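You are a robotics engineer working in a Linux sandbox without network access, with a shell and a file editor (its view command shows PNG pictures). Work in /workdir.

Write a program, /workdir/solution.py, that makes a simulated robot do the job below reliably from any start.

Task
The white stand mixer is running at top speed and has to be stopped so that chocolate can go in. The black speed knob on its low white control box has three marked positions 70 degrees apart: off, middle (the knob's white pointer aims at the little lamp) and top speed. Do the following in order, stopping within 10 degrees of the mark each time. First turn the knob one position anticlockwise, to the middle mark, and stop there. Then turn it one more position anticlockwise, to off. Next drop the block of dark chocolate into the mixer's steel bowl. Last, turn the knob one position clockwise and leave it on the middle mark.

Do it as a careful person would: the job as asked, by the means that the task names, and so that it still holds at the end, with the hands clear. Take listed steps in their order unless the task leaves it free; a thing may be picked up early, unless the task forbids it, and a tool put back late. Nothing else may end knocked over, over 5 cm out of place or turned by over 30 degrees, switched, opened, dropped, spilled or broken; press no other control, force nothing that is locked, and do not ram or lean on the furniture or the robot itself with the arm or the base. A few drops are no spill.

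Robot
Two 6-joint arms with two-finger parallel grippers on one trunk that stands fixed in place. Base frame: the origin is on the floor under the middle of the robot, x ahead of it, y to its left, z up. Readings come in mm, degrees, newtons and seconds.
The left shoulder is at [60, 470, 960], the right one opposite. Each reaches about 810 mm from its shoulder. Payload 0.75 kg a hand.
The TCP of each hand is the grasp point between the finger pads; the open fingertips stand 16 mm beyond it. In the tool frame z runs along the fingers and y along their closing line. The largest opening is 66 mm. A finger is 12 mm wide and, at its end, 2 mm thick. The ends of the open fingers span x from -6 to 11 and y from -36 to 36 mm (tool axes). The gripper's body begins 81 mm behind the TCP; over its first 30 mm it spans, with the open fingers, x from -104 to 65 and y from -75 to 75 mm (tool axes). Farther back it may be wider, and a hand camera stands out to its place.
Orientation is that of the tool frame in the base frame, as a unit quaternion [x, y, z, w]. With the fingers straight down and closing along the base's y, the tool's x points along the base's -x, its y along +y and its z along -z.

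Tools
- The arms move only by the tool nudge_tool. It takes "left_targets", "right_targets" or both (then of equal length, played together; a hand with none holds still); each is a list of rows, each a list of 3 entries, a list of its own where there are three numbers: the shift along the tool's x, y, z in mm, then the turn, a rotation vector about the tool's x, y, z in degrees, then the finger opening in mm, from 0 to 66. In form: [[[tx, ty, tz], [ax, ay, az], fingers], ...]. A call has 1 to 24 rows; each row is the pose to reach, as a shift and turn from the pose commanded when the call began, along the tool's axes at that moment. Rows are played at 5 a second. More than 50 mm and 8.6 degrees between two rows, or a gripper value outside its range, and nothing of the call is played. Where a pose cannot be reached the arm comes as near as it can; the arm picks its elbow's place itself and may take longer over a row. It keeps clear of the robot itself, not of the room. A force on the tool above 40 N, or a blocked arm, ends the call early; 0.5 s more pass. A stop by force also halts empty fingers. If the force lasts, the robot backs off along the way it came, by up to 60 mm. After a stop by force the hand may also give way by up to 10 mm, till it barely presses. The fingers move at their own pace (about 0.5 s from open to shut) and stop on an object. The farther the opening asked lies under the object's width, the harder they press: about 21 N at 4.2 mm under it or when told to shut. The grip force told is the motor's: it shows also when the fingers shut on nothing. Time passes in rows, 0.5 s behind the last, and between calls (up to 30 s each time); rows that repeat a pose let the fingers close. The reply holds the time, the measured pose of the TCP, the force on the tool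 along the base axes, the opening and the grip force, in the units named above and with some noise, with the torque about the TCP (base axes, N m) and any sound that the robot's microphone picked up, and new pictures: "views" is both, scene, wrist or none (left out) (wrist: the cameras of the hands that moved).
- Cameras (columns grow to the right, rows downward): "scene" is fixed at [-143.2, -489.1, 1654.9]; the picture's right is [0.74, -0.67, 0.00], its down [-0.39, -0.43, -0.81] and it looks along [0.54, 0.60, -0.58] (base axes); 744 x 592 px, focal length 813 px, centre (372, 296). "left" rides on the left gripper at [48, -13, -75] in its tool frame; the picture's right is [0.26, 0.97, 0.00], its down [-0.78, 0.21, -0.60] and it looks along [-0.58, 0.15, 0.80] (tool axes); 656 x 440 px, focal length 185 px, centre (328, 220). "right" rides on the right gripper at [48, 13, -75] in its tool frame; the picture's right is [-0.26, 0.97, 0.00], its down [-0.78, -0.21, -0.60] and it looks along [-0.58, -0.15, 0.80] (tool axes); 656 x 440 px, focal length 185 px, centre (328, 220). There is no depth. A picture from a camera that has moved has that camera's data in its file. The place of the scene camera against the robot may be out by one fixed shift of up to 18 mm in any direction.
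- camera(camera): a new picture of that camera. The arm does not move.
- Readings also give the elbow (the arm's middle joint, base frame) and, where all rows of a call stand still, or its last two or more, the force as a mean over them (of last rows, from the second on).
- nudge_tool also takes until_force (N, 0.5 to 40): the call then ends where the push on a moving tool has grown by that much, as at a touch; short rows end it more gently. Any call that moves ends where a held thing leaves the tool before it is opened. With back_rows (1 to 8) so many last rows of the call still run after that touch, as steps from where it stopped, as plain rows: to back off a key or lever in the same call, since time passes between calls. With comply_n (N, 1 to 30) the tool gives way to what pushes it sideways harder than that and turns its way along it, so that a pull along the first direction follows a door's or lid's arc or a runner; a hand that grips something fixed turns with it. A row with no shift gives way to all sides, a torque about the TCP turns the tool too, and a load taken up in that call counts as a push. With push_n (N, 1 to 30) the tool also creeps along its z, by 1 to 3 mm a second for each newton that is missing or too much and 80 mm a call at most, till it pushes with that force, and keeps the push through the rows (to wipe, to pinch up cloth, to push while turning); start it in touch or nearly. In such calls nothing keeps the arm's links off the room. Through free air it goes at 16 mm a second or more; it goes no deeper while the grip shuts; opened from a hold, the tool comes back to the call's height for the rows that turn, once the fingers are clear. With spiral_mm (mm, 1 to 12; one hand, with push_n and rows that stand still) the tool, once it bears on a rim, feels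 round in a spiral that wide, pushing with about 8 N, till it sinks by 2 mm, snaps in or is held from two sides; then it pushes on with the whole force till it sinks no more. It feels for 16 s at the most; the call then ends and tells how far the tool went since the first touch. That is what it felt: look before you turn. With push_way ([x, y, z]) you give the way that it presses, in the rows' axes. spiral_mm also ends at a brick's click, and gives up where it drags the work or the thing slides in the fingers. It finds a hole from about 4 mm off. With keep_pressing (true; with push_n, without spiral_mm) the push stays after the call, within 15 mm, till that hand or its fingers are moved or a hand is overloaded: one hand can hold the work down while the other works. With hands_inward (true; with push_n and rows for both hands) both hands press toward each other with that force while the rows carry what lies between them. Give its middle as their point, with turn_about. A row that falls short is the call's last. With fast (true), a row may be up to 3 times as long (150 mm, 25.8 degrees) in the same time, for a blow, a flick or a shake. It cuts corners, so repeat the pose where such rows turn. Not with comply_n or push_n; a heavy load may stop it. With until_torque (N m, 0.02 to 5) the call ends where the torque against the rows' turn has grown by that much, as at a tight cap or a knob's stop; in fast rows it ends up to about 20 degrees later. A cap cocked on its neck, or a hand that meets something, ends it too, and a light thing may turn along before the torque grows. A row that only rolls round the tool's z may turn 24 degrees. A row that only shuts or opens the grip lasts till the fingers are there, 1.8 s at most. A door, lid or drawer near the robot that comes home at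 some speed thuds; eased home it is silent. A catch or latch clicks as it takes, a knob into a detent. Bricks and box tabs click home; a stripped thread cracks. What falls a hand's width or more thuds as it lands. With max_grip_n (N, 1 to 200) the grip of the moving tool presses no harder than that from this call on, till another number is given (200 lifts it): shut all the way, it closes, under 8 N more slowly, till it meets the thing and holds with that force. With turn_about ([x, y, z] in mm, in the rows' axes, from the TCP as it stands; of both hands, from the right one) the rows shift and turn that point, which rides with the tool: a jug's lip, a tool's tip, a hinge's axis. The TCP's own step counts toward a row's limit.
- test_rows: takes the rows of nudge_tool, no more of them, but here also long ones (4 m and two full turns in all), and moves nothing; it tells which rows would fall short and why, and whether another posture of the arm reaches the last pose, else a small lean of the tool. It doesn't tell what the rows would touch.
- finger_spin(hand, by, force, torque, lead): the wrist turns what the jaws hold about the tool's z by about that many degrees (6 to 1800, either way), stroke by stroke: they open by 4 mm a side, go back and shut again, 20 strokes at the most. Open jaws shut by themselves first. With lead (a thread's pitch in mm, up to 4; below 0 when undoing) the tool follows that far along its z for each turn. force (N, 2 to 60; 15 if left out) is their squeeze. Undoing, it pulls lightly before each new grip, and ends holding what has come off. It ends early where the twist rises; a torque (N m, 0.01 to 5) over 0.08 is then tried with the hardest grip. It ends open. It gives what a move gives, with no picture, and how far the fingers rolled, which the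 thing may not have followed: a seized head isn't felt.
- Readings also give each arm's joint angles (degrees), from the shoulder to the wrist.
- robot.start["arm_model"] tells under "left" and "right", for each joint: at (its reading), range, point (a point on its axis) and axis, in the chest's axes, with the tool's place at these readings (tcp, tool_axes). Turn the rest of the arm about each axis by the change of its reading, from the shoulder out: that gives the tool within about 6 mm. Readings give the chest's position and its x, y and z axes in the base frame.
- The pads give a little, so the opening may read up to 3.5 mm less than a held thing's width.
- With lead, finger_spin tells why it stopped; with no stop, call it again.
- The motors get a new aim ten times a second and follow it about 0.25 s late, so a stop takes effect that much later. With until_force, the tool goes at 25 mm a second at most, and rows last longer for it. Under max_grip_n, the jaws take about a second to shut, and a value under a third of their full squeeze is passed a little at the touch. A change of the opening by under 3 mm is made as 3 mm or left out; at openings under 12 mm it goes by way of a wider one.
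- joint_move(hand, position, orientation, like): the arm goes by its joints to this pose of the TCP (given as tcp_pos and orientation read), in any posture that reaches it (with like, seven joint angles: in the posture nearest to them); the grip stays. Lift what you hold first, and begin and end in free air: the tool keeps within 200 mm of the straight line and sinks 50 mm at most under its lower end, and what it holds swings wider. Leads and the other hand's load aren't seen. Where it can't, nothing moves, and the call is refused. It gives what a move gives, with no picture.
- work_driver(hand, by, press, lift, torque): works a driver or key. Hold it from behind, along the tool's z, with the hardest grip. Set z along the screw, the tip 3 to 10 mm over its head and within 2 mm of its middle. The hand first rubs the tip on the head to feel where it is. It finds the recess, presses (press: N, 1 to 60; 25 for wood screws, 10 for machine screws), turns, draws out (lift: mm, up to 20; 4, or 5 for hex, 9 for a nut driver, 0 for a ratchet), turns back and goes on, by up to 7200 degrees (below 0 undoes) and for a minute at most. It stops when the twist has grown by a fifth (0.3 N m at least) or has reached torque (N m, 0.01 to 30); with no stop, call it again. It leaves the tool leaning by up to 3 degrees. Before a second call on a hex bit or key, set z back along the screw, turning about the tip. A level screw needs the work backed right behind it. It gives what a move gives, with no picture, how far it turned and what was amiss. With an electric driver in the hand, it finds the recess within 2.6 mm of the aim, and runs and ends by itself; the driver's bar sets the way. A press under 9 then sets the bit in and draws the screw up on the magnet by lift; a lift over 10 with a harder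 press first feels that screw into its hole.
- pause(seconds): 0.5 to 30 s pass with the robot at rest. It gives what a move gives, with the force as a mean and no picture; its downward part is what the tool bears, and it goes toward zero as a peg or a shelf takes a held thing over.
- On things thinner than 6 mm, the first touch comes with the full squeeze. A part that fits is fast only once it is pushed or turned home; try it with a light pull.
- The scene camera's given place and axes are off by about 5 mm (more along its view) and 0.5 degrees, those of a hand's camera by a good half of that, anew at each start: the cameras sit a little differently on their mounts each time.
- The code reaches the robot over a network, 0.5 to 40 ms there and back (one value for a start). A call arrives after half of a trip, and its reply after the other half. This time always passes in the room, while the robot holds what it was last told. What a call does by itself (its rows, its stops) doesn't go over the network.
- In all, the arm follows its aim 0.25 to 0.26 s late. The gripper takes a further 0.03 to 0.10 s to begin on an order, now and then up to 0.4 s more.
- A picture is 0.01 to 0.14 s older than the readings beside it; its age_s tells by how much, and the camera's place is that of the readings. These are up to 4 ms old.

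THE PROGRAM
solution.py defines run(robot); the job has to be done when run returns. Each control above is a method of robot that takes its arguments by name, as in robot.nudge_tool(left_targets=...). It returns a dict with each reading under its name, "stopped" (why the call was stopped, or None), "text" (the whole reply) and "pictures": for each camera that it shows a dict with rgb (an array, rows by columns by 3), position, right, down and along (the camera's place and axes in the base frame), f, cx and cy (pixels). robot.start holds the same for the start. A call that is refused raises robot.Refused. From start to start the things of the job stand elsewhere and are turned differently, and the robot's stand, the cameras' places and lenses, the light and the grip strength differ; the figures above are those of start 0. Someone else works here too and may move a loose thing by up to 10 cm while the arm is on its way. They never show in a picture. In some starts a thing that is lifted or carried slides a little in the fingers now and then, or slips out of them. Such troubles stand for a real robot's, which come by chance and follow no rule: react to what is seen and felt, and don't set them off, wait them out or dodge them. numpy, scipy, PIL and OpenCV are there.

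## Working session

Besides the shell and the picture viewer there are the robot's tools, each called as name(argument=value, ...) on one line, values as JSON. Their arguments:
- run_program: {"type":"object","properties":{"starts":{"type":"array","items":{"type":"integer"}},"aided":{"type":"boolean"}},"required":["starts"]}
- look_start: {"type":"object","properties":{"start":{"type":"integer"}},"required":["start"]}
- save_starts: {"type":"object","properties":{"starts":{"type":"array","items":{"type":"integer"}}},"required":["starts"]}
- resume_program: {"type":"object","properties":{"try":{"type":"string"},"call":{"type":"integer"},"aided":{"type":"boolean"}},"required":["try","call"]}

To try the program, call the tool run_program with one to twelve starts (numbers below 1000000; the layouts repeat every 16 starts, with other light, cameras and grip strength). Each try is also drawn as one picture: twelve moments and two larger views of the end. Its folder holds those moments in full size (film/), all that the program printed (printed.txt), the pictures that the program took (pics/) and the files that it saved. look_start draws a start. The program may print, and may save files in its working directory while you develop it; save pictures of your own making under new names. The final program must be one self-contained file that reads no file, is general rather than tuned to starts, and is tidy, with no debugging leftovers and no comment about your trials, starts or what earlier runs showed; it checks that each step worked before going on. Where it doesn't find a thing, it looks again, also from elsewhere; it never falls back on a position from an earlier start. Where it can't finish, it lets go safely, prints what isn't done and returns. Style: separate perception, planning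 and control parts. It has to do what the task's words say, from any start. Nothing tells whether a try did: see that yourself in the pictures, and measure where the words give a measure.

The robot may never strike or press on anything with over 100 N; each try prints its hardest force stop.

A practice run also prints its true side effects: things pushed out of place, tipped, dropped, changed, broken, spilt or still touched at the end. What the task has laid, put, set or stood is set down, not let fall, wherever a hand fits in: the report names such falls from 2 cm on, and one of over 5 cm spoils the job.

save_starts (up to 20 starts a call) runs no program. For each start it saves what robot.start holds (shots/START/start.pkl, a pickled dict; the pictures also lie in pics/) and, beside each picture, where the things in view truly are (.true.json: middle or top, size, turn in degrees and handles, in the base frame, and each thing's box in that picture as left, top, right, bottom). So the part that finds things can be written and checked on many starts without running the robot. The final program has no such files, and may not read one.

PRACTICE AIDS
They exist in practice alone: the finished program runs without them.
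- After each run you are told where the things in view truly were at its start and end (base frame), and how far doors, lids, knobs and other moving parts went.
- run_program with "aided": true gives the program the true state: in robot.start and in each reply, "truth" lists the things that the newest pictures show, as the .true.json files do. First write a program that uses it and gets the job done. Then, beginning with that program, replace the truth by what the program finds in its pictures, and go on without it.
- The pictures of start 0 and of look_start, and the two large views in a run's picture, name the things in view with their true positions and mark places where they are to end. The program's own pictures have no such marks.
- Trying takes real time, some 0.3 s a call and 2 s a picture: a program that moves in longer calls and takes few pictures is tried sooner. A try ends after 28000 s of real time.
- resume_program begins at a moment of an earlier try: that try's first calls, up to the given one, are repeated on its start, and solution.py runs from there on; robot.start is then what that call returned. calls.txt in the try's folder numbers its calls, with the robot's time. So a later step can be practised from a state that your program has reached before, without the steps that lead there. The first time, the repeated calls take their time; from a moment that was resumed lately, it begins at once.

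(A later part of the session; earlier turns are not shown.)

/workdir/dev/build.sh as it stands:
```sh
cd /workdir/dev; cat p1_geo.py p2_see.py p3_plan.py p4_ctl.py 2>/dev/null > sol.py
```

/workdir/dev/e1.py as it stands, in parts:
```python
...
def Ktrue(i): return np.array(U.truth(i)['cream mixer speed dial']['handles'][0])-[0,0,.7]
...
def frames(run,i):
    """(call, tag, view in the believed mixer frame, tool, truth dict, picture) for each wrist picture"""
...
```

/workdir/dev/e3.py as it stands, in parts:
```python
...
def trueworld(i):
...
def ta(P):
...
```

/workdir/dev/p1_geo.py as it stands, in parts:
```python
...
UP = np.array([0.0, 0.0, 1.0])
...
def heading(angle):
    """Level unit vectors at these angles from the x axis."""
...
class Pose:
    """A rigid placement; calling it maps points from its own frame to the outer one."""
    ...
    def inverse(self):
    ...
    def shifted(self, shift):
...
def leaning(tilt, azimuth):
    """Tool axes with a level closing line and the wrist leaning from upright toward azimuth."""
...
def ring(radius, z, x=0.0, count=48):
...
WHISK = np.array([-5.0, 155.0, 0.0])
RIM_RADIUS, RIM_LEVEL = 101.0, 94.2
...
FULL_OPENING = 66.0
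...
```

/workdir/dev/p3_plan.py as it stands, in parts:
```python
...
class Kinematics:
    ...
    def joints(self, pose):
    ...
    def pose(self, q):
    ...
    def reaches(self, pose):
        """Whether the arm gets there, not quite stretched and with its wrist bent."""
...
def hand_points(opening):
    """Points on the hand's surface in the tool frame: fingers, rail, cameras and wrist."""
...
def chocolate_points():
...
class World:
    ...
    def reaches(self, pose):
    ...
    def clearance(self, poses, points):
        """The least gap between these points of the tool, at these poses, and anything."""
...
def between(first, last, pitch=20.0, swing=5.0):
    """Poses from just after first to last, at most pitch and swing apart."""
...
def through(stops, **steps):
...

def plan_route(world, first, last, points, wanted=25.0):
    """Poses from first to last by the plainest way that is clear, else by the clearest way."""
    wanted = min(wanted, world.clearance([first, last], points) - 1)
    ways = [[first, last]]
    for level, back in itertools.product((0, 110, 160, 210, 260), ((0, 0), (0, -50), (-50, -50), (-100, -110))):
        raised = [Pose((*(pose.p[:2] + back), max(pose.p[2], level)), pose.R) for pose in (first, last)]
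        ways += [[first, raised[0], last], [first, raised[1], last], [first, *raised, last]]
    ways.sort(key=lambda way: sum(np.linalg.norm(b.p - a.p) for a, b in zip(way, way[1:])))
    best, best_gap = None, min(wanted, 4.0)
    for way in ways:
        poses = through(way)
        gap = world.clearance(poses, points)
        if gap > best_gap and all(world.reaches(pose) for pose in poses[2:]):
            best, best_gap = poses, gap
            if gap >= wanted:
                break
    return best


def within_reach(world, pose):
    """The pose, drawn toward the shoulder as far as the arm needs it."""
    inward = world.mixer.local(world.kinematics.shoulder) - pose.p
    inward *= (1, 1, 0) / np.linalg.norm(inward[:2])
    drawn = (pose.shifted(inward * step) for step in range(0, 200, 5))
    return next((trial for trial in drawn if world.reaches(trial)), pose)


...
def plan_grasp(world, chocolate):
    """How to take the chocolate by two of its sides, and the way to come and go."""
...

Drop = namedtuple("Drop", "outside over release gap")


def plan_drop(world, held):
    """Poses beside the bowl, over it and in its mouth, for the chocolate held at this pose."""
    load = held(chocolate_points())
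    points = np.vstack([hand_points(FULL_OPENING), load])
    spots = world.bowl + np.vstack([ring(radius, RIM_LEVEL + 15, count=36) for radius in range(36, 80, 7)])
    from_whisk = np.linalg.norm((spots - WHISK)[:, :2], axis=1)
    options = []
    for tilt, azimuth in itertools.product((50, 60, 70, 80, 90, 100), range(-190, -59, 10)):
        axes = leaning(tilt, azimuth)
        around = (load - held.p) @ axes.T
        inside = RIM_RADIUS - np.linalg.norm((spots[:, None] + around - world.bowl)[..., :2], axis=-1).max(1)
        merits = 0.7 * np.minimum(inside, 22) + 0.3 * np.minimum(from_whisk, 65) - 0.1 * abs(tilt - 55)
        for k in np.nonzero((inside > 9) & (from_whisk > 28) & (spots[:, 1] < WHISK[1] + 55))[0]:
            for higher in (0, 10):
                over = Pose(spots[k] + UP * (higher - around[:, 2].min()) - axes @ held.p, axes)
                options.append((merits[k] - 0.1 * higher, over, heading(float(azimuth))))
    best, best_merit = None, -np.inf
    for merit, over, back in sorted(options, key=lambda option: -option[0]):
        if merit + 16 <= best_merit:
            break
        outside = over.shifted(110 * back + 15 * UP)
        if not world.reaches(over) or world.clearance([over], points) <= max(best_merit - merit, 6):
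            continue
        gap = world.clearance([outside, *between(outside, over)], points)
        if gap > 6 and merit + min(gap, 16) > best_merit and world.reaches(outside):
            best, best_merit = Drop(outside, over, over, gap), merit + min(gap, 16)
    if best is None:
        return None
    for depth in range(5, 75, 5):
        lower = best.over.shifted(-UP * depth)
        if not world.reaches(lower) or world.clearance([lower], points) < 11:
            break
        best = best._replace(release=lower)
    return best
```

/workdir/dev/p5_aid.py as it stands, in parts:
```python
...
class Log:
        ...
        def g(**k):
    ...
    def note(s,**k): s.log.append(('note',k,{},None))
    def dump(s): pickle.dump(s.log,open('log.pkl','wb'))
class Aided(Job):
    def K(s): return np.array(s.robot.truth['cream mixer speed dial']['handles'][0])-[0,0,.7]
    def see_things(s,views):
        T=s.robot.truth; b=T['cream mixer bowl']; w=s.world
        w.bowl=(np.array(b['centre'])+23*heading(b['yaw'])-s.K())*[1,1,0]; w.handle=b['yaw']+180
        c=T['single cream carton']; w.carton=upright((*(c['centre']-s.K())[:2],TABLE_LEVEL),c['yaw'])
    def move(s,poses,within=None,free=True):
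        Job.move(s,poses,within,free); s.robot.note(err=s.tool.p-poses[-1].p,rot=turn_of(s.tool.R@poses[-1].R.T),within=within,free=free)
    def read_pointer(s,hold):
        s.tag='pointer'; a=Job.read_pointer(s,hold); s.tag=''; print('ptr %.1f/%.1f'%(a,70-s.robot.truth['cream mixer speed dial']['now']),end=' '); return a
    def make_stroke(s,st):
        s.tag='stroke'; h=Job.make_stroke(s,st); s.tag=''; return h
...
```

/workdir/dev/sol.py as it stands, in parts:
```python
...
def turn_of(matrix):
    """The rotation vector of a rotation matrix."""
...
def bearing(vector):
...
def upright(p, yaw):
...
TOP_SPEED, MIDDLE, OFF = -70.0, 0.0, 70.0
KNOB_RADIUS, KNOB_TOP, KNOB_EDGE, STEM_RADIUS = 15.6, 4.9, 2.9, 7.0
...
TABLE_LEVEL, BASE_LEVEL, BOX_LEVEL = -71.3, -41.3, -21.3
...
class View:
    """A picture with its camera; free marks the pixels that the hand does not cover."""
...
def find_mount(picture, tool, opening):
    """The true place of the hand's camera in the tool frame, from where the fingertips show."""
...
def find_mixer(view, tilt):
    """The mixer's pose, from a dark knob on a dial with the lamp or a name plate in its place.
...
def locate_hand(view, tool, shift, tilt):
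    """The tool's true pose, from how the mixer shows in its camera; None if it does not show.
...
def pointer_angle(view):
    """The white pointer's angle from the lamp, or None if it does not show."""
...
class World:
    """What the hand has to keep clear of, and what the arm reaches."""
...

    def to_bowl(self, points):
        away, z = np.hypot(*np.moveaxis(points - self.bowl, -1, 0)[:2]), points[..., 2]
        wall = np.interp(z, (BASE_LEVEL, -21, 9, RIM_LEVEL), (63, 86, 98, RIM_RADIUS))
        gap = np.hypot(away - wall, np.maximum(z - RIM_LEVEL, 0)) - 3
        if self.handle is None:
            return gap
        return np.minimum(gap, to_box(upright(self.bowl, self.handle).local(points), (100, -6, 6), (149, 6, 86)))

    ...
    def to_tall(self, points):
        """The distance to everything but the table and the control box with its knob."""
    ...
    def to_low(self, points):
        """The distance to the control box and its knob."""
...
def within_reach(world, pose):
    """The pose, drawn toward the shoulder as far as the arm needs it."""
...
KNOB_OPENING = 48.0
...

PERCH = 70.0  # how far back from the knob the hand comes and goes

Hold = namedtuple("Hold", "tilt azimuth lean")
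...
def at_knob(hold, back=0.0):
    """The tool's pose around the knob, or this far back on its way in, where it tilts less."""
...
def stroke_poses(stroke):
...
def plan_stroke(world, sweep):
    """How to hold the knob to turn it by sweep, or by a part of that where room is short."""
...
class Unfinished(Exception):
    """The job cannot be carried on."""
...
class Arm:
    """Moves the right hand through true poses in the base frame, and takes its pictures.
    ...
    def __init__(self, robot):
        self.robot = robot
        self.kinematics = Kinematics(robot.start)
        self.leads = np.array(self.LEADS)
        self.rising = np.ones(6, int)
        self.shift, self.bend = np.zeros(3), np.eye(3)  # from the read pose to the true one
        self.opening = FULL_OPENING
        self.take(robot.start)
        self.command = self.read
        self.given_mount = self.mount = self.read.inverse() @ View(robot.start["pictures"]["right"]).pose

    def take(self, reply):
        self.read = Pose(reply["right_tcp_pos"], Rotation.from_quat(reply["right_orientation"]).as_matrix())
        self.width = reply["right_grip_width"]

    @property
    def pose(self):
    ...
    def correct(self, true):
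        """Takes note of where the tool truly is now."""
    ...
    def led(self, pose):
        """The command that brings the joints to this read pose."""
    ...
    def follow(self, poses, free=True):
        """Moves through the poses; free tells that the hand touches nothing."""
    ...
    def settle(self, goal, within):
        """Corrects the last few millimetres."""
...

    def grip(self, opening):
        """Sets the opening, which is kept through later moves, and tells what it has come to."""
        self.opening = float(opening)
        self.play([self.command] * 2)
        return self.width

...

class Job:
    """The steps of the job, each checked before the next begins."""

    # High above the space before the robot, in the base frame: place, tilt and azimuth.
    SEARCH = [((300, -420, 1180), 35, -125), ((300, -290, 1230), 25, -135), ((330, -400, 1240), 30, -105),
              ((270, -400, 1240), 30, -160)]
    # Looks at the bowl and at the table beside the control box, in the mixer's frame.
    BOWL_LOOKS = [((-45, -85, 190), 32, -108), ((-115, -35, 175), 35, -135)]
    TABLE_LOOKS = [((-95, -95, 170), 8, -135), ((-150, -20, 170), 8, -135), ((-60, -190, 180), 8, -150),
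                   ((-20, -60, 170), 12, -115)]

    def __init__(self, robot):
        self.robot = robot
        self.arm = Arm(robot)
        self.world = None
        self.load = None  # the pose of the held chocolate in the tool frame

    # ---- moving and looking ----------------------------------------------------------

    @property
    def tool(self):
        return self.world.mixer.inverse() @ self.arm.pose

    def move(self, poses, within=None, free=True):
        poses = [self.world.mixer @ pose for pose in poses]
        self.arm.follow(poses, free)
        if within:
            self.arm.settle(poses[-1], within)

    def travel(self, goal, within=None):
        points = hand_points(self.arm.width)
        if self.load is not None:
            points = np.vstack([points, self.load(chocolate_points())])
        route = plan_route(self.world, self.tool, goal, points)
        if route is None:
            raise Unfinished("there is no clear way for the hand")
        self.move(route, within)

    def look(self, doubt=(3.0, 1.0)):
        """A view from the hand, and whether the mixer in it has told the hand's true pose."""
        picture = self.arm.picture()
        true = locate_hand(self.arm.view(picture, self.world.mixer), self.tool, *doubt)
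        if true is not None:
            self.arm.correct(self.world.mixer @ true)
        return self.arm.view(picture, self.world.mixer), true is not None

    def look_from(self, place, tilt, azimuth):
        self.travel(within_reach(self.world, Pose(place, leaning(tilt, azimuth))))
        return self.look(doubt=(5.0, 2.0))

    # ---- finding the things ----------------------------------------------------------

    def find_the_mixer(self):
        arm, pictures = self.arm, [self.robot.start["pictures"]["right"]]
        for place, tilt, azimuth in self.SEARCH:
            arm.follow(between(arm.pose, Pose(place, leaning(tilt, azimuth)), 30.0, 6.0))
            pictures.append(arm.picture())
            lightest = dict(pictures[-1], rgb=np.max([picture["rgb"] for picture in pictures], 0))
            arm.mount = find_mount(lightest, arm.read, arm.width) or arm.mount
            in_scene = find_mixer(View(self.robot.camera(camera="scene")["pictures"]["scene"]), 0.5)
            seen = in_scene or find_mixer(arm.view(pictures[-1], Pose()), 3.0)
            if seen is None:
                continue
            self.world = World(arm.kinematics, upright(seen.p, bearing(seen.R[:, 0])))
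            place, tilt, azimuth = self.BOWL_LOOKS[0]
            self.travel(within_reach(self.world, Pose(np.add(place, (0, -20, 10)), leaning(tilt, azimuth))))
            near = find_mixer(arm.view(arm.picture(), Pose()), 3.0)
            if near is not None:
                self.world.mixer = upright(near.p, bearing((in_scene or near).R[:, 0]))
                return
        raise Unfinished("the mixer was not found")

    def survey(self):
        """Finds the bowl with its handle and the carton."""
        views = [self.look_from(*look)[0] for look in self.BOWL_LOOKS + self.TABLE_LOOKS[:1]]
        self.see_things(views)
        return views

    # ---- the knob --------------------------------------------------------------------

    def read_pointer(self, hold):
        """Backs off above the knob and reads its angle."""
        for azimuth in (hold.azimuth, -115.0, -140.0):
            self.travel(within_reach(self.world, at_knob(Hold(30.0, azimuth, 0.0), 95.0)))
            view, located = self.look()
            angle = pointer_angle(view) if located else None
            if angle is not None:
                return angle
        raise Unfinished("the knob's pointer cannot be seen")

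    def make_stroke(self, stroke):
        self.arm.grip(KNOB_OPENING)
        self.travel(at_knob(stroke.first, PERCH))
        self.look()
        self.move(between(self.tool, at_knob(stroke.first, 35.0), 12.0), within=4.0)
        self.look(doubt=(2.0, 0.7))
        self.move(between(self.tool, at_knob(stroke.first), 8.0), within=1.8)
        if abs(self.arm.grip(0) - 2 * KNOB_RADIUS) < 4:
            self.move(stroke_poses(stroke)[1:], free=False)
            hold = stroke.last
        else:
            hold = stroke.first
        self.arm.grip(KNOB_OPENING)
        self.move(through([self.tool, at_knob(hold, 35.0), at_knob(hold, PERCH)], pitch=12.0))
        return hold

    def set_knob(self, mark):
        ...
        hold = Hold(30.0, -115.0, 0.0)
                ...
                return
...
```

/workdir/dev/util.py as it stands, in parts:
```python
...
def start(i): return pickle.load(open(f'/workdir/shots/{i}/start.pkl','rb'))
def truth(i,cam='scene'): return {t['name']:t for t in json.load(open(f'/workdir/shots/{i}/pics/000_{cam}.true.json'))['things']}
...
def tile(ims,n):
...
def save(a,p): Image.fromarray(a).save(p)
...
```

```bash
cd /workdir/dev; python3 - <<'E'
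s=open('p3_plan.py').read()
# routes
a=s.index("def plan_route"); b=s.index("def within_reach")
s=s[:a]+'''def plan_route(world, first, last, points):
    """Poses from first to last by the plainest way that is clear, else by the clearest way."""
    wanted = np.clip(world.clearance([first, last], points) - 1, 4.0, 22.0)
    ways = [[first, last]]
    for level, back in itertools.product((0, 60, 110, 160, 210, 260), ((0, 0), (0, -50), (-50, -50), (-100, -110))):
        raised = [Pose((*(pose.p[:2] + back), max(pose.p[2], level)), pose.R) for pose in (first, last)]
        ways += [[first, raised[0], last], [first, raised[1], last], [first, *raised, last]]
    ways.sort(key=lambda way: sum(np.linalg.norm(b.p - a.p) for a, b in zip(way, way[1:])))
    best, best_gap = None, 2.0
    for way in ways:
        poses = through(way)
        gap = world.clearance(poses, points)
        if gap > best_gap and all(world.reaches(pose) for pose in poses[2:]):
            best, best_gap = poses, gap
            if gap >= wanted:
                break
    return best


def plan_retreat(world, tool, points):
    """A short straight way from a tight spot into free air."""
    back = -tool.R[:, 2]
    ways = [between(tool, tool.shifted(70 * way / np.linalg.norm(way)), 12.0)
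            for way in (UP, UP + back, back, back * (1, 1, 0) + 0.2 * UP, UP + (0, -1, 0), (0, -1, 0.2) * np.ones(3))]
    return max(ways, key=lambda way: sum(min(world.clearance([pose], points), 15) for pose in way)
               + 20 * world.reaches(way[-1]))


'''+s[b:]
a=s.index("Drop = namedtuple")
s=s[:a]+'''Drop = namedtuple("Drop", "outside over release gap")


def loaded_points(held):
    """Points on the hand, opened to let go, and on the chocolate that it holds at this pose."""
    load = held(chocolate_points())
    return np.vstack([hand_points(min(np.ptp(load[:, 1]) + 14, FULL_OPENING)), load])


def plan_drop(world, held):
    """Poses beside the bowl, over it and in its mouth, for the chocolate held at this pose."""
    points = loaded_points(held)
    spots = world.bowl + np.vstack([ring(radius, RIM_LEVEL + 15, count=36) for radius in range(36, 80, 7)])
    from_whisk = np.linalg.norm((spots - WHISK)[:, :2], axis=1)
    options = []
    for tilt, azimuth in itertools.product(range(50, 101, 10), range(-190, -59, 10)):
        axes = leaning(tilt, azimuth)
        around = chocolate_points() @ (axes @ held.R).T
        inside = RIM_RADIUS - np.linalg.norm((spots[:, None] + around - world.bowl)[..., :2], axis=-1).max(1)
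        merits = 0.7 * np.minimum(inside, 22) + 0.3 * np.minimum(from_whisk, 65) - 0.1 * abs(tilt - 55)
        for k in np.nonzero((inside > 9) & (from_whisk > 28) & (spots[:, 1] < WHISK[1] + 55))[0]:
            for higher in (0, 9, 18):
                over = Pose(spots[k] + UP * (higher - around[:, 2].min()) - axes @ held.p, axes)
                options.append((merits[k] - 0.1 * higher, over, azimuth))
    best, best_merit = None, -np.inf
    for merit, over, azimuth in sorted(options, key=lambda option: -option[0]):
        if merit + 16 <= best_merit:
            break
        if not world.reaches(over) or world.clearance([over], points) <= max(best_merit - merit, 6):
            continue
        # Coming from the side keeps the chocolate over the table.
        for way, cost in ((-90.0, 0), (azimuth / 2 - 45.0, 1), (float(azimuth), 2)):
            outside = over.shifted(heading(way) * 110 + UP * 8)
            gap = world.clearance([outside, *between(outside, over)], points)
            if gap > 6 and merit - cost + min(gap, 16) > best_merit and world.reaches(outside):
                best, best_merit = Drop(outside, over, over, gap), merit - cost + min(gap, 16)
    if best is None:
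        return None
    for depth in range(5, 75, 5):
        lower = best.over.shifted(-UP * depth)
        if not world.reaches(lower) or world.clearance([lower], points) < 12:
            break
        best = best._replace(release=lower)
    return best
'''
open('p3_plan.py','w').write(s)
E
sh build.sh; cat > e9.py <<'E'
from e3 import *
for i in range(16):
    w,c=trueworld(i); g=plan_grasp(w,c); held=g.pose.inverse()@c; t=time.time(); d=plan_drop(w,held); t1=time.time()
    pts=loaded_points(held); r=plan_route(w,g.pose.shifted(80*g.way_out),d.outside,pts); t2=time.time()
    Q=r and np.array([w.kinematics.joints(w.mixer@p) for p in r+between(d.outside,d.over)])
    print(i,ta(d.over),d.outside.p.round().astype(int),d.release.p.round().astype(int),'gap %d'%d.gap,r and 'route n%d gap %d minx %d q5min %d dq4 %d'%(len(r),w.clearance(r,pts),min(p.p[0] for p in r),Q[:,4].min(),np.abs(np.diff(Q[:,3])).max()),'%.1f %.1f'%(t1-t,t2-t1))
E
python3 e9.py
```

```text
0 t59 az-130 [-60  -9 162] [-60 101 119] gap 16 route n13 gap 43 minx -106 q5min 20 dq4 5 0.9 0.0
1 t70 az-60 [-40 -17 153] [-40  93 125] gap 15 route n25 gap 33 minx -99 q5min 33 dq4 9 0.4 0.1
2 t100 az-189 [-161  112  158] [-77 183 140] gap 18 route n26 gap 38 minx -161 q5min 22 dq4 16 1.5 0.0
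3 t70 az-170 [-87  28 153] [-87 138 135] gap 16 route n12 gap 25 minx -112 q5min 51 dq4 6 0.6 0.0
4 t90 az-150 [-129   81  158] [-74 176 140] gap 13 route n22 gap 19 minx -128 q5min 14 dq4 23 1.0 0.3
5 t80 az-100 [ 13 -18 149] [ 13  92 131] gap 15 route n33 gap 28 minx -94 q5min 16 dq4 21 0.9 0.7
6 t59 az-90 [ 22 -21 155] [ 22  89 117] gap 15 route n14 gap 45 minx -122 q5min 70 dq4 4 0.5 0.0
7 t70 az-120 [-46 -25 161] [-46  85 143] gap 16 route n17 gap 20 minx -63 q5min 15 dq4 15 0.5 0.0
8 t70 az-170 [-89  39 156] [-89 149 133] gap 17 route n27 gap 29 minx -120 q5min 31 dq4 9 0.5 0.1
9 t59 az-80 [ 29  -8 147] [ 29 102 114] gap 15 route n22 gap 29 minx -114 q5min 22 dq4 14 0.4 0.1
10 t59 az-120 [ 17 -23 153] [ 17  87 115] gap 15 route n14 gap 33 minx -111 q5min 28 dq4 3 0.7 0.0
11 t80 az-109 [ 45  24 153] [ 45 134 145] gap 6 route n19 gap 32 minx -116 q5min 21 dq4 15 2.0 0.1
12 t100 az-90 [ 22 -31 158] [ 22  79 145] gap 14 route n20 gap 26 minx -111 q5min 67 dq4 5 3.5 0.1
13 t70 az-100 [ 58   1 158] [ 58 111 125] gap 15 route n25 gap 15 minx -79 q5min 23 dq4 11 0.5 0.0
14 t90 az-160 [-120  114  151] [-57 204 143] gap 10 route n14 gap 32 minx -136 q5min 48 dq4 5 1.7 0.0
15 t50 az-100 [-27 -29 161] [-27  81 108] gap 16 route n14 gap 22 minx -114 q5min 53 dq4 4 0.5 0.1
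```

```bash
cd /workdir/dev; python3 - <<'E'
s=open('p4_ctl.py').read()
s=s.replace('''        self.command = self.read
        self.given_mount''','''        self.command = self.read
        self.given_mount''')
s=s.replace('''        self.width = reply["right_grip_width"]
''','''        self.width = reply["right_grip_width"]
        self.angles = reply["right_joint angles"]
''')
s=s.replace('''                self.command = self.read
                raise Halted''','''                self.command = self.led(self.read)
                raise Halted''')
s=s.replace('''    def grip(self, opening):''','''    def realign(self):
        """Rows count from the last command, which a stop leaves unknown; this sets it anew."""
        self.take(self.robot.joint_move(hand="right", position=self.command.p.tolist(), like=self.angles,
                                        orientation=Rotation.from_matrix(self.command.R).as_quat().tolist()))

    def grip(self, opening):''')
a=s.index("class Job:")
s=s[:a]+'''class Job:
    """The steps of the job, each checked before the next begins."""

    # Where the hand looks from: place, tilt and azimuth.  The search is in the base frame.
    SEARCH = [((300, -420, 1180), 35, -125), ((300, -290, 1230), 25, -135), ((330, -400, 1240), 30, -105),
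              ((270, -400, 1240), 30, -160)]
    OVERVIEW = (-45, -105, 200), 32, -108
    BOWL_LOOKS = [((-60, -110, 190), 54, -92), ((-150, -20, 190), 54, -130)]
    TABLE_LOOKS = [((-95, -95, 170), 8, -135), ((-150, -20, 170), 8, -135), ((-60, -190, 180), 8, -150),
                   ((-20, -60, 170), 12, -115)]

    def __init__(self, robot):
        self.robot = robot
        self.arm = Arm(robot)
        self.world = None
        self.load = None  # the pose of the held chocolate in the tool frame
        self.grasp = None  # how it was taken
        self.over_bowl = False  # whether it was over the bowl's mouth when it was last held

    # ---- moving and looking ----------------------------------------------------------

    @property
    def tool(self):
        return self.world.mixer.inverse() @ self.arm.pose

    @property
    def points(self):
        return hand_points(self.arm.width) if self.load is None else loaded_points(self.load)

    def move(self, poses, within=None, free=True):
        poses = [self.world.mixer @ pose for pose in poses]
        self.arm.follow(poses, free)
        if within:
            self.arm.settle(poses[-1], within)

    def travel(self, goal, within=None):
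        route = plan_route(self.world, self.tool, goal, self.points)
        if route is None:
            self.move(plan_retreat(self.world, self.tool, self.points))
            route = plan_route(self.world, self.tool, goal, self.points)
        if route is None:
            raise Unfinished("there is no clear way for the hand")
        self.move(route, within)

    def look(self, doubt=(3.0, 1.0)):
        """A view from the hand, and whether the mixer in it has told the hand's true pose."""
        picture = self.arm.picture()
        true = locate_hand(self.arm.view(picture, self.world.mixer), self.tool, *doubt)
        if true is not None:
            self.arm.correct(self.world.mixer @ true)
        return self.arm.view(picture, self.world.mixer), true is not None

    def look_from(self, place, tilt, azimuth):
        self.travel(within_reach(self.world, Pose(place, leaning(tilt, azimuth))))
        return self.look(doubt=(5.0, 2.0))

    def back_off(self):
        """After a stop: lets go of all but the chocolate, and gets into free air."""
        if self.load is not None and not self.holds_chocolate():
            self.lose_load()
        if self.load is None:
            self.arm.grip(min(max(self.arm.width + 16, KNOB_OPENING), FULL_OPENING))
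        self.move(plan_retreat(self.world, self.tool, self.points), free=False)
        self.arm.realign()

    # ---- finding the things ----------------------------------------------------------

    def find_the_mixer(self):
        arm, pictures = self.arm, [self.robot.start["pictures"]["right"]]
        for place, tilt, azimuth in self.SEARCH:
            arm.follow(between(arm.pose, Pose(place, leaning(tilt, azimuth)), 30.0, 6.0))
            pictures.append(arm.picture())
            lightest = dict(pictures[-1], rgb=np.max([picture["rgb"] for picture in pictures], 0))
            arm.mount = find_mount(lightest, arm.read, arm.width) or arm.mount
            in_scene = find_mixer(View(self.robot.camera(camera="scene")["pictures"]["scene"]), 0.5)
            seen = in_scene or find_mixer(arm.view(pictures[-1], Pose()), 3.0)
            if seen is None:
                continue
            self.world = World(arm.kinematics, upright(seen.p, bearing(seen.R[:, 0])))
            place, tilt, azimuth = self.OVERVIEW
            self.travel(within_reach(self.world, Pose(place, leaning(tilt, azimuth))))
            near = find_mixer(arm.view(arm.picture(), Pose()), 3.0)
            if near is not None:
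                self.world.mixer = upright(near.p, bearing((in_scene or near).R[:, 0]))
                return
        raise Unfinished("the mixer was not found")

    def find_the_bowl(self):
        views = [self.look_from(*look)[0] for look in self.BOWL_LOOKS]
        self.world.bowl, self.world.handle = find_bowl(views)

    def scan_table(self, look):
        """Takes note of the carton, and tells where the chocolate lies if it shows."""
        view, _ = self.look_from(*look)
        self.world.carton = find_carton(view) or self.world.carton
        return find_chocolate(view)

    def survey(self):
        self.find_the_bowl()
        return self.scan_table(self.TABLE_LOOKS[0])

    # ---- the knob --------------------------------------------------------------------

    def read_pointer(self, hold):
        """Backs off above the knob and reads its angle."""
        for azimuth in (hold.azimuth, -115.0, -140.0):
            self.travel(within_reach(self.world, at_knob(Hold(30.0, azimuth, 0.0), 95.0)))
            view, located = self.look()
            angle = pointer_angle(view) if located else None
            if angle is not None:
                return angle
        raise Unfinished("the knob's pointer cannot be seen")

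    def make_stroke(self, stroke):
        self.arm.grip(KNOB_OPENING)
        self.travel(at_knob(stroke.first, PERCH))
        self.look()
        self.move(between(self.tool, at_knob(stroke.first, 35.0), 12.0), within=4.0)
        self.look(doubt=(2.0, 0.7))
        self.move(between(self.tool, at_knob(stroke.first), 8.0), within=1.8)
        if abs(self.arm.grip(0) - 2 * KNOB_RADIUS) < 4:
            self.move(stroke_poses(stroke)[1:], free=False)
            hold = stroke.last
        else:
            hold = stroke.first
        self.arm.grip(KNOB_OPENING)
        self.move(through([self.tool, at_knob(hold, 35.0), at_knob(hold, PERCH)], pitch=12.0))
        return hold

    def set_knob(self, mark):
        """Turns the knob to a mark, lets go of it and sees that it is there."""
        hold = Hold(30.0, -115.0, 0.0)
        for _ in range(8):
            sweep = mark - self.read_pointer(hold)
            if abs(sweep) < 5.0:
                return
            stroke = plan_stroke(self.world, sweep + np.sign(sweep) * LOST_TURN)
            if stroke is None:
                raise Unfinished("there is no room to turn the knob")
            hold = self.make_stroke(stroke)
        raise Unfinished("the knob does not come to its mark")

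    # ---- the chocolate ---------------------------------------------------------------

    def holds_chocolate(self):
        return abs(self.arm.grip(0) - self.grasp.width + 1.5) < 4

    def lose_load(self):
        self.over_bowl = self.world.in_mouth(self.tool(self.load.p))
        self.load = None

    def pick(self, chocolate):
        """Closes in on the chocolate and lifts it; leaves it if it is no longer where it was."""
        grasp = plan_grasp(self.world, chocolate)
        if grasp is None:
            raise Unfinished("there is no room to take the chocolate")
        held, pose = grasp.pose.inverse() @ chocolate, grasp.pose
        above = pose.shifted(80 * grasp.way_out)
        self.arm.grip(grasp.opening)
        self.travel(above)
        for height, within in ((32, 3.0), (0, 2.0)):
            seen = follow_chocolate(self.look()[0], chocolate)
            if seen is None:
                break
            chocolate, pose = seen, seen @ held.inverse()
            self.move(between(self.tool, pose.shifted(height * grasp.way_out), 10.0), within)
        else:
            self.grasp = grasp._replace(pose=pose)
            if self.holds_chocolate():
                self.load = self.tool.inverse() @ chocolate
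            else:
                self.arm.grip(grasp.opening)
        self.move(between(self.tool, above, 12.0))

    def carry(self):
        """Takes the chocolate into the bowl's mouth and lets it go."""
        self.load = find_load(self.look()[0], self.tool, self.load) or self.load
        drop = plan_drop(self.world, self.load)
        if drop is None:
            raise Unfinished("there is no room to drop the chocolate")
        self.travel(drop.outside, within=5.0)
        self.load = find_load(self.look()[0], self.tool, self.load) or self.load
        self.move(between(self.tool, drop.over, 12.0), within=3.0)
        self.arm.picture()
        self.move(between(self.tool, drop.release, 8.0))
        self.lose_load()
        self.arm.grip(min(self.grasp.width + 14, FULL_OPENING))
        self.move(through([self.tool, drop.over, drop.outside], pitch=12.0))
        self.arm.grip(FULL_OPENING)

    def add_chocolate(self):
        """Goes on until the chocolate was let go over the bowl's mouth and lies nowhere else."""
        for _ in range(8):
            if self.load is None:
                chocolate = self.survey()
                if chocolate is None and self.over_bowl:
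                    return
                others = (self.scan_table(look) for look in self.TABLE_LOOKS[1:])
                chocolate = chocolate or next(filter(None, others), None)
                if chocolate is None:
                    raise Unfinished("the chocolate was not found")
                self.pick(chocolate)
            if self.load is not None:
                self.carry()
        raise Unfinished("the chocolate does not stay in the fingers")

    # ---- the whole job ---------------------------------------------------------------

    def persist(self, step):
        """Carries out a step; after a stop it backs off and begins the step anew."""
        for attempt in range(5):
            try:
                if attempt:
                    self.back_off()
                return step()
            except Halted as halt:
                reason = halt
        raise Unfinished(f"the arm is stopped again and again ({reason})")
'''
open('p4_ctl.py','w').write(s)
s=open('p3_plan.py').read()
s=s.replace('''    def to_bowl(self, points):''','''    def in_mouth(self, point):
        return np.linalg.norm((point - self.bowl)[:2]) < RIM_RADIUS

    def to_bowl(self, points):''')
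s=s.replace("PERCH = 70.0 ","LOST_TURN = 2.0  # how much less the knob turns than the hand that holds it\nPERCH = 70.0 ")
s=s.replace("axis\n\nLOST_TURN","axis\nLOST_TURN")
open('p3_plan.py','w').write(s)
s=open('p5_aid.py').read()
a=s.index("class Aided")
s=s[:a]+'''R=None
def KK(): return np.array(R.truth['cream mixer speed dial']['handles'][0])-[0,0,.7]
def find_bowl(views):
    b=R.truth['cream mixer bowl']; return (np.array(b['centre'])+23*heading(b['yaw'])-KK())*[1,1,0], b['yaw']+180
def find_carton(view):
    c=R.truth['single cream carton']; return upright((*(c['centre']-KK())[:2],TABLE_LEVEL),c['yaw'])
def find_chocolate(view):
    c=R.truth['chocolate block']
    if R.job.over_bowl: return None
    return upright(np.array(c['centre'])-KK()+[0,0,.5],c['yaw'])
def follow_chocolate(view,old):
    c=find_chocolate(view)
    if np.linalg.norm(c.p-old.p)<10 and np.linalg.norm(turn_of(c.R@old.R.T))<10: return c
    print('moved',(c.p-old.p).round(),end=' ')
def find_load(view,tool,old): return old
def tagged(name):
    f=getattr(Job,name)
    def g(s,*a,**k):
        old=getattr(s,'tag',''); s.tag=name
        try: return f(s,*a,**k)
        finally: s.tag=old
    setattr(Job,name,g)
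for n in 'find_the_bowl scan_table read_pointer make_stroke pick carry back_off'.split(): tagged(n)
class Aided(Job):
    def move(s,poses,within=None,free=True):
        Job.move(s,poses,within,free); s.robot.note(err=s.tool.p-poses[-1].p,rot=turn_of(s.tool.R@poses[-1].R.T),within=within,free=free)
    def read_pointer(s,hold):
        a=Job.read_pointer(s,hold); print('%.1f/%.1f'%(a,70-s.robot.truth['cream mixer speed dial']['now']),end=' '); return a
    def back_off(s): print('HALT',end=' '); Job.back_off(s)
def run(robot):
    global R
    r=R=Log(robot); j=r.job=Aided(r)
    try:
        j.find_the_mixer(); j.arm.realign()
        for step in (j.survey,lambda:j.set_knob(MIDDLE),lambda:j.set_knob(OFF),j.add_chocolate,lambda:j.set_knob(MIDDLE)): j.persist(step)
        j.look_from(*j.OVERVIEW); r.pause(seconds=3)
    except (Unfinished,Halted) as e: print('FAIL',repr(e))
    finally: r.dump()
'''
open('p5_aid.py','w').write(s)
E
sh build.sh; cat sol.py p5_aid.py > ../solution.py; python3 -c "import sol"
```

```text
(no output)
```

run_program(starts=[14,11,5,8], aided=true)

```text
start 14: the program ran to its end; ended at 97 s after 67 calls; force stops 0; side effects: none; picture: runs/007_start14/film.png
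truly, at the start (base frame, mm): cream mixer speed dial middle [520.0, -75.0, 928.0], turned to 140.0 degrees (shut 0.0, open 140.0); chocolate block middle [406.0, -203.0, 868.0], turned -9.0 degrees; cream mixer bowl middle [529.0, 100.0, 958.0], turned 89.0 degrees; lid middle [485.0, -260.0, 991.0], turned -90.0 degrees; single cream carton middle [485.0, -260.0, 926.0], turned -90.0 degrees
truly, at the end (base frame, mm): cream mixer speed dial middle [520.0, -75.0, 928.0], turned to 0.5 degrees (shut 0.0, open 140.0); chocolate block middle [562.0, 132.0, 902.0], turned -84.0 degrees; cream mixer bowl middle [528.0, 101.0, 958.0], turned 89.0 degrees; cream mixer head middle [601.0, 80.0, 1169.0], turned to -0.0 degrees (shut 0.0, open 58.0); cream mixer whisk middle [515.0, 80.0, 962.0], turned to 71143.2 degrees (shut 0.0, open 360.0); lid middle [485.0, -260.0, 991.0], turned -90.0 degrees; single cream carton middle [485.0, -260.0, 926.0], turned -90.0 degrees
truly, parts that move: cream mixer speed dial turns from 0 (shut) to 140 (open) degrees: 140 at the start, 0.5 to 140 on the way, 0.5 at the end; cream mixer head turns from 0 (shut) to 58 (open) degrees: -0 at the start, -0 to -0 on the way, -0 at the end; cream mixer whisk turns from 0 (shut) to 360 (open) degrees: 21408.3 at the start, 21408.3 to 71143.5 on the way, 71143.2 at the end
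-66.8/-70.0 1.0/-1.3 1.4/-1.3 72.1/69.5 FAIL Unfinished('there is no clear way for the hand')

start 11: the program ran to its end; ended at 135 s after 93 calls; force stops 0; side effects: none; picture: runs/007_start11/film.png
truly, at the start (base frame, mm): cream mixer speed dial middle [470.0, -25.0, 928.0], turned to 140.0 degrees (shut 0.0, open 140.0); chocolate block middle [354.0, -51.0, 868.0], turned 40.0 degrees; cream mixer bowl middle [485.0, 134.0, 958.0], turned 87.0 degrees; lid middle [435.0, -210.0, 991.0], turned -90.0 degrees; single cream carton middle [435.0, -210.0, 926.0], turned -90.0 degrees; cream mixer head middle [551.0, 130.0, 1169.0], turned to -0.0 degrees (shut 0.0, open 58.0); cream mixer whisk middle [465.0, 130.0, 962.0], turned to 9889.7 degrees (shut 0.0, open 360.0)
truly, at the end (base frame, mm): cream mixer speed dial middle [470.0, -25.0, 928.0], turned to 74.1 degrees (shut 0.0, open 140.0); cream mixer bowl middle [485.0, 134.0, 958.0], turned 87.0 degrees; lid middle [435.0, -210.0, 991.0], turned -90.0 degrees; single cream carton middle [435.0, -210.0, 926.0], turned -90.0 degrees; cream mixer head middle [551.0, 130.0, 1169.0], turned to -0.0 degrees (shut 0.0, open 58.0); cream mixer whisk middle [465.0, 130.0, 962.0], turned to 82978.0 degrees (shut 0.0, open 360.0); cream dish middle [675.0, -190.0, 891.0], turned -90.0 degrees
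truly, parts that move: cream mixer speed dial turns from 0 (shut) to 140 (open) degrees: 140 at the start, 3.6 to 140 on the way, 74.1 at the end; cream mixer head turns from 0 (shut) to 58 (open) degrees: -0 at the start, -0 to -0 on the way, -0 at the end; cream mixer whisk turns from 0 (shut) to 360 (open) degrees: 9889.7 at the start, 9889.7 to 82978 on the way, 82978 at the end
-65.6/-70.0 2.9/-2.6 2.0/-2.6 69.5/66.4 65.4/66.4 0.5/-4.1

start 5: the program ran to its end; ended at 195 s after 139 calls; force stops 1, the hardest at 45 N; side effects: none; picture: runs/007_start5/film.png
truly, at the start (base frame, mm): cream mixer speed dial middle [520.0, -25.0, 928.0], turned to 140.0 degrees (shut 0.0, open 140.0); chocolate block middle [468.0, -131.0, 868.0], turned 17.0 degrees; cream mixer bowl middle [506.0, 115.0, 958.0], turned 29.0 degrees; lid middle [485.0, -210.0, 991.0], turned -90.0 degrees; single cream carton middle [485.0, -210.0, 926.0], turned -90.0 degrees; cream mixer whisk middle [515.0, 130.0, 962.0], turned to 9889.7 degrees (shut 0.0, open 360.0)
truly, at the end (base frame, mm): cream mixer speed dial middle [520.0, -25.0, 928.0], turned to 75.1 degrees (shut 0.0, open 140.0); chocolate block middle [555.0, 123.0, 902.0], turned 59.0 degrees; cream mixer bowl middle [506.0, 115.0, 958.0], turned 29.0 degrees; lid middle [485.0, -210.0, 991.0], turned -90.0 degrees; single cream carton middle [485.0, -210.0, 926.0], turned -90.0 degrees; cream mixer head middle [601.0, 130.0, 1169.0], turned to -0.0 degrees (shut 0.0, open 58.0); cream mixer whisk middle [515.0, 130.0, 962.0], turned to 81243.5 degrees (shut 0.0, open 360.0); cream dish middle [725.0, -190.0, 891.0], turned -90.0 degrees
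truly, parts that move: cream mixer speed dial turns from 0 (shut) to 140 (open) degrees: 140 at the start, 3.9 to 140 on the way, 75.1 at the end; cream mixer whisk turns from 0 (shut) to 360 (open) degrees: 9889.7 at the start, 9889.7 to 81243.5 on the way, 81243.5 at the end; cream mixer head turns from 0 (shut) to 58 (open) degrees: -0 at the start, -0 to -0 on the way, -0 at the end
-65.2/-70.0 1.7/-4.4 0.5/-4.4 68.9/66.1 HALT HALT 65.7/66.1 -2.0/-5.1

start 8: the program ran to its end; ended at 191 s after 140 calls; force stops 0; side effects: none; picture: runs/007_start8/film.png
truly, at the start (base frame, mm): cream mixer speed dial middle [520.0, -75.0, 928.0], turned to 140.0 degrees (shut 0.0, open 140.0); chocolate block middle [396.0, -107.0, 868.0], turned -60.0 degrees; cream mixer bowl middle [485.0, 62.0, 958.0], turned 79.0 degrees; lid middle [485.0, -260.0, 991.0], turned -90.0 degrees; single cream carton middle [485.0, -260.0, 926.0], turned -90.0 degrees
truly, at the end (base frame, mm): cream mixer speed dial middle [520.0, -75.0, 928.0], turned to 75.0 degrees (shut 0.0, open 140.0); chocolate block middle [480.0, 55.0, 902.0], turned -145.0 degrees; cream mixer bowl middle [484.0, 61.0, 958.0], turned 79.0 degrees; single cream carton middle [485.0, -260.0, 926.0], turned -90.0 degrees; cream mixer head middle [601.0, 80.0, 1169.0], turned to -0.0 degrees (shut 0.0, open 58.0); cream mixer whisk middle [515.0, 80.0, 962.0], turned to 129029.5 degrees (shut 0.0, open 360.0); cream dish middle [725.0, -240.0, 891.0], turned -90.0 degrees
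truly, parts that move: cream mixer speed dial turns from 0 (shut) to 140 (open) degrees: 140 at the start, 4 to 140 on the way, 75 at the end; cream mixer head turns from 0 (shut) to 58 (open) degrees: -0 at the start, -0 to -0 on the way, -0 at the end; cream mixer whisk turns from 0 (shut) to 360 (open) degrees: 21210.2 at the start, 21210.2 to 129030 on the way, 129030 at the end
-67.6/-70.0 -32.3/-35.8 1.6/-2.3 1.8/-2.3 35.2/31.3 68.6/66.0 66.3/66.0 30.2/28.9 -5.9/-9.5 -0.2/-5.0
```

```bash
cd /workdir/dev; python3 show.py 7 14 56 70 | cut -c1-250; echo; python3 show.py 7 5 52 118 | cut -c1-330
```

```text
56 pick 2 F [-2 -3  4] w 42.2  
57 pick 9 F [  1  -2 -11] w 42.2  
     {'err': [-0.8, 1.3, 2.4], 'rot': [0.2, 0.1, -0.3], 'free': True}
58 camera right shift [-8.9  9.6  8.2]
59 carry 17 F [ -6 -16   2] w 42.2  
     {'err': [-0.2, -0.2, -0.0], 'rot': [0.0, 0.4, 0.2], 'within': 5.0, 'free': True}
60 camera right shift [-8.9  9.6  8.2]
61 carry 11 F [-12 -26  -1] w 42.2  
     {'err': [-0.5, -0.8, 1.9], 'rot': [0.0, 0.2, -0.1], 'within': 3.0, 'free': True}
62 camera right shift [-8.9  9.6  8.2]
63 carry 2 F [-12 -25   1] w 42.2  
     {'err': [0.1, 1.1, -0.1], 'rot': [-0.1, -0.2, 0.0], 'free': True}
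64 carry 2 F [-10 -20   0] w 58.1  
65 carry 12 F [ 8 19 -4] w 58.1  
     {'err': [0.3, -0.0, -2.2], 'rot': [-0.1, -0.0, 0.2], 'free': True}
66 carry 2 F [ 6 15 -5] w 66.0  
67 find_the_bowl 7 F [ -1  -2 -10] w 66.0  
     {'err': [-0.8, 0.6, -1.0], 'rot': [-0.3, 0.1, 0.2], 'free': True}

52 pick 2 F [-1  0  2] w 66.0  
53 pick 15 F [2 2 4] w 66.0  
     {'err': [-0.8, 1.9, -0.2], 'rot': [0.5, 0.3, 0.5], 'free': True}
54 camera right shift [-6.7 -0.2  2.3]
55 pick 7 F [-7 -6  4] w 66.0  
     {'err': [-1.1, 0.2, -1.0], 'rot': [0.1, 0.1, 0.2], 'within': 3.0, 'free': True}
56 camera right shift [-6.7 -0.2  2.3]
57 pick 5 F [-15 -14  11] w 66.0  
58 pick 2 F [-16 -14  13] w 66.0  
59 pick 2 F [-14 -10  16] w 66.0  
60 pick 2 F [-13  -5  20] w 66.0  
     {'err': [0.9, 1.5, 5.1], 'rot': [-0.3, -0.5, 0.5], 'within': 2.0, 'free': True}
61 pick 2 F [ 0 -1 -1] w 59.6 stopped in row 1 (right hand): the force on the tool passed its limit at 45 N (the readings are from after the stop); the commanded pose is now the measured one ['stops so far: 1, the hardest at 45 N', 'stopped in row 1 (right hand): the force on the tool passed its limit at 45 N (the readings are f
62 back_off 2 F [5 7 0] w 65.6  ['stops so far: 1, the hardest at 45 N']
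63 back_off 7 F [10 13 -4] w 65.6  ['stops so far: 1, the hardest at 45 N']
     {'err': [-1.1, 3.3, 16.7], 'rot': [0.6, -1.7, 0.2], 'free': False}
64 joint_move  shift [-6.7 -0.2  2.3]
65 find_the_bowl 24 F [-18  -6  -8] w 65.6  ['stops so far: 1, the hardest at 45 N']
     {'err': [6.3, -1.9, -16.1], 'rot': [-0.4, 2.5, -1.0], 'free': True}
66 camera right shift [-6.7 -0.2  2.3]
67 find_the_bowl 9 F [ 1 -1 -6] w 65.6  ['stops so far: 1, the hardest at 45 N']
     {'err': [1.8, 0.7, -1.0], 'rot': [0.4, 0.8, -0.6], 'free': True}
68 camera right shift [-5.1 -2.2 -0.9]
69 scan_table 12 F [-22 -18 -16] w 65.6  ['stops so far: 1, the hardest at 45 N']
     {'err': [1.1, -1.3, -6.1], 'rot': [-0.9, 0.1, 0.2], 'free': True}
70 camera right shift [-7.5  1.3  1.8]
71 pick 2 F [-20 -18 -15] w 61.6  ['stops so far: 1, the hardest at 45 N']
72 pick 14 F [3 2 5] w 61.6  ['stops so far: 1, the hardest at 45 N']
     {'err': [-0.0, 0.5, -3.5], 'rot': [0.4, 0.2, -0.5], 'free': True}
73 camera right shift [-7.1  0.9  2.3]
74 pick 6 F [0 5 6] w 61.6  ['stops so far: 1, the hardest at 45 N']
     {'err': [-0.1, 2.3, -1.3], 'rot': [0.3, 0.3, 0.3], 'within': 3.0, 'free': True}
75 camera right shift [-7.1  0.9  2.3]
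76 pick 5 F [-11 -11   5] w 61.6  ['stops so far: 1, the hardest at 45 N']
77 pick 2 F [ 9 14  6] w 62.4  ['stops so far: 1, the hardest at 45 N']
78 pick 2 F [11 15 -3] w 62.0  ['stops so far: 1, the hardest at 45 N']
79 pick 2 F [-14 -15   9] w 60.8  ['stops so far: 1, the hardest at 45 N']
     {'err': [-0.2, -0.6, 4.2], 'rot': [0.1, -0.1, 0.1], 'within': 2.0, 'free': True}
80 pick 2 F [-12 -13   8] w 42.8  ['stops so far: 1, the hardest at 45 N']
81 pick 9 F [-4 -7 -2] w 0.0 stopped in row 9 (right hand): the held thing left the tool; the commanded pose is now the measured one ['stops so far: 1, the hardest at 45 N', 'stopped in row 9 (right hand): the held thing left the tool; the commanded pose is now the measured one']
82 back_off 2 F [-4 -6 -1] w 0.0  ['stops so far: 1, the hardest at 45 N']
83 back_off 2 F [-1 -2  0] w 48.2  ['stops so far: 1, the hardest at 45 N']
84 back_off 7 F [  2  -3 -10] w 48.2  ['stops so far: 1, the hardest at 45 N']
     {'err': [-0.1, -0.6, -14.3], 'rot': [-1.5, 0.7, -0.1], 'free': False}
85 joint_move  shift [-7.1  0.9  2.3]
86 find_the_bowl 20 F [-18  -6  -8] w 48.2  ['stops so far: 1, the hardest at 45 N']
     {'err': [1.4, 1.1, -8.7], 'rot': [-0.7, 0.7, 0.4], 'free': True}
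87 camera right shift [-7.1  0.9  2.3]
88 find_the_bowl 9 F [ 1 -1 -8] w 48.2  ['stops so far: 1, the hardest at 45 N']
     {'err': [-0.2, 0.4, -3.2], 'rot': [-0.4, 0.3, 0.3], 'free': True}
89 camera right shift [-5.1 -2.2 -1.3]
90 scan_table 11 F [-21 -18 -16] w 48.2  ['stops so far: 1, the hardest at 45 N']
     {'err': [-0.2, -2.5, 1.2], 'rot': [0.2, -0.3, -0.4], 'free': True}
91 camera right shift [-7.5  1.6  2.7]
92 pick 2 F [-21 -18 -15] w 65.2  ['stops so far: 1, the hardest at 45 N']
93 pick 16 F [2 3 5] w 65.2  ['stops so far: 1, the hardest at 45 N']
     {'err': [-1.5, -1.0, -6.0], 'rot': [-0.8, 0.4, -0.4], 'free': True}
94 camera right shift [-7.3  1.1  3.2]
95 pick 6 F [1 5 4] w 65.2  ['stops so far: 1, the hardest at 45 N']
     {'err': [0.1, 0.9, -2.2], 'rot': [0.2, 0.1, 0.2], 'within': 3.0, 'free': True}
96 camera right shift [-7.3  1.1  3.2]
97 pick 5 F [-12 -12   6] w 65.6  ['stops so far: 1, the hardest at 45 N']
98 pick 2 F [ 2 10 10] w 64.6  ['stops so far: 1, the hardest at 45 N']
99 pick 2 F [ 5 13 12] w 64.0  ['stops so far: 1, the hardest at 45 N']
100 pick 2 F [ 9 18 16] w 63.6  ['stops so far: 1, the hardest at 45 N']
     {'err': [1.1, 4.4, 6.5], 'rot': [-0.0, -0.8, 1.3], 'within': 2.0, 'free': True}
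101 pick 2 F [-2  8 22] w 42.8  ['stops so far: 1, the hardest at 45 N']
102 pick 8 F [  0  -2 -10] w 42.4  ['stops so far: 1, the hardest at 45 N']
     {'err': [-4.7, -5.8, -12.7], 'rot': [0.3, 2.6, -2.2], 'free': True}
103 camera right shift [-7.3  1.1  3.2]
104 carry 20 F [3 3 6] w 42.4  ['stops so far: 1, the hardest at 45 N']
105 carry 3 F [ 0 -1 -8] w 42.4  ['stops so far: 1, the hardest at 45 N']
106 carry 2 F [-16 -10  -2] w 42.4  ['stops so far: 1, the hardest at 45 N']
     {'err': [1.1, -1.1, 1.4], 'rot': [-0.2, -0.3, -0.1], 'within': 5.0, 'free': True}
107 camera right shift [-7.3  1.1  3.2]
108 carry 11 F [-24 -21  -6] w 42.4  ['stops so far: 1, the hardest at 45 N']
109 carry 2 F [-26 -20  -5] w 42.4  ['stops so far: 1, the hardest at 45 N']
     {'err': [0.6, -0.7, 0.3], 'rot': [-0.3, 0.1, -0.1], 'within': 3.0, 'free': True}
110 camera right shift [-7.3  1.1  3.2]
111 carry 2 F [29 23  2] w 42.4  ['stops so far: 1, the hardest at 45 N']
     {'err': [-1.5, 0.5, -6.9], 'rot': [-0.2, 0.5, 0.5], 'free': True}
112 carry 2 F [12 10 -4] w 58.4  ['stops so far: 1, the hardest at 45 N']
113 carry 12 F [19 14  0] w 58.4  ['stops so far: 1, the hardest at 45 N']
     {'err': [1.8, -0.1, 4.4], 'rot': [0.4, -0.4, -0.4], 'free': True}
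114 carry 2 F [17 12 -1] w 66.0  ['stops so far: 1, the hardest at 45 N']
115 find_the_bowl 9 F [ 3  3 -6] w 66.0  ['stops so far: 1, the hardest at 45 N']
     {'err': [0.5, -1.0, 5.0], 'rot': [0.2, -0.2, -0.2], 'free': True}
116 camera right shift [-7.3  1.1  3.2]
117 find_the_bowl 9 F [3 2 8] w 66.0  ['stops so far: 1, the hardest at 45 N']
     {'err': [-0.6, 2.2, -5.6], 'rot': [-0.4, 0.6, 0.2], 'free': True}
118 camera right shift [-5.3 -1.7 -0.8]
```

```bash
cd /workdir/dev; cat > e10.py <<'E'
from e3 import *
F=[f for f in frames(7,5) if f['tag']in('pick','carry')]
for f in F:
    c=f['T']['chocolate block']; print(f['n'],ta(f['tool']),f['tool'].p,np.array(c['centre'])-Ktrue(5),c['yaw'],c['tilt'],'carton',np.array(f['T']['single cream carton']['centre'])-Ktrue(5))
U.save(cv2.resize(U.tile([f['pic']['rgb'] for f in F],3),None,fx=.75,fy=.75,interpolation=cv2.INTER_AREA),'a.png')
w,c=trueworld(5); g=plan_grasp(w,c); pts=hand_points(g.opening); P=g.pose(pts)
for n,d in dict(tall=w.to_tall(P),low=w.to_low(P),table=np.where(pts[:,2]<-5,P[:,2]-TABLE_LEVEL,99)).items(): k=d.argmin(); print(n,d[k].round(1),pts[k])
E
python3 e10.py; ls ../runs/007_start5/film
```

```text
54 t49 az-186 [-94.8 -99.2  26.4] [ -52.  -106.   -63.3] 17.0 0 carton [ -35.  -185.    -5.3]
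56 t49 az-186 [ -72.6 -103.3  -23. ] [ -52.  -106.   -63.3] 17.0 0 carton [ -35.  -185.    -5.3]
73 t49 az-185 [-86.8 -95.9  26.1] [ -45.  -104.   -63.3] -5.0 0 carton [ -35.  -185.    -5.3]
75 t49 az-184 [-64.3 -98.2 -19.6] [ -45.  -104.   -63.3] -5.0 0 carton [ -35.  -185.    -5.3]
94 t49 az-194 [-107.2  -93.9   20.1] [ -65.  -103.   -63.3] -2.0 0 carton [ -35.  -185.    -5.3]
96 t49 az-193 [-83.9 -97.1 -24. ] [ -65.  -103.   -63.3] -2.0 0 carton [ -35.  -185.    -5.3]
103 t47 az-196 [-110.5  -98.7   13.6] [-104.   -98.    -2.3] -12.0 2 carton [ -35.  -185.    -5.3]
107 t69 az-120 [ 36.3  -3.6 150.9] [ 44.   -1.  138.7] 62.0 21 carton [ -35.  -185.    -5.3]
110 t69 az-120 [ 35.7 106.8 141.5] [ 41.  111.  131.7] 62.0 22 carton [ -35.  -185.    -5.3]
tall 5.5 [-12. -47. -14.]
low 17.8 [-12.  47. -14.]
table 13.2 [12.4 33.  -6.5]
00_0s.png
01_14s.png
02_25s.png
03_41s.png
04_63s.png
05_80s.png
06_91s.png
07_109s.png
08_129s.png
09_156s.png
10_174s.png
11_195s.png
```

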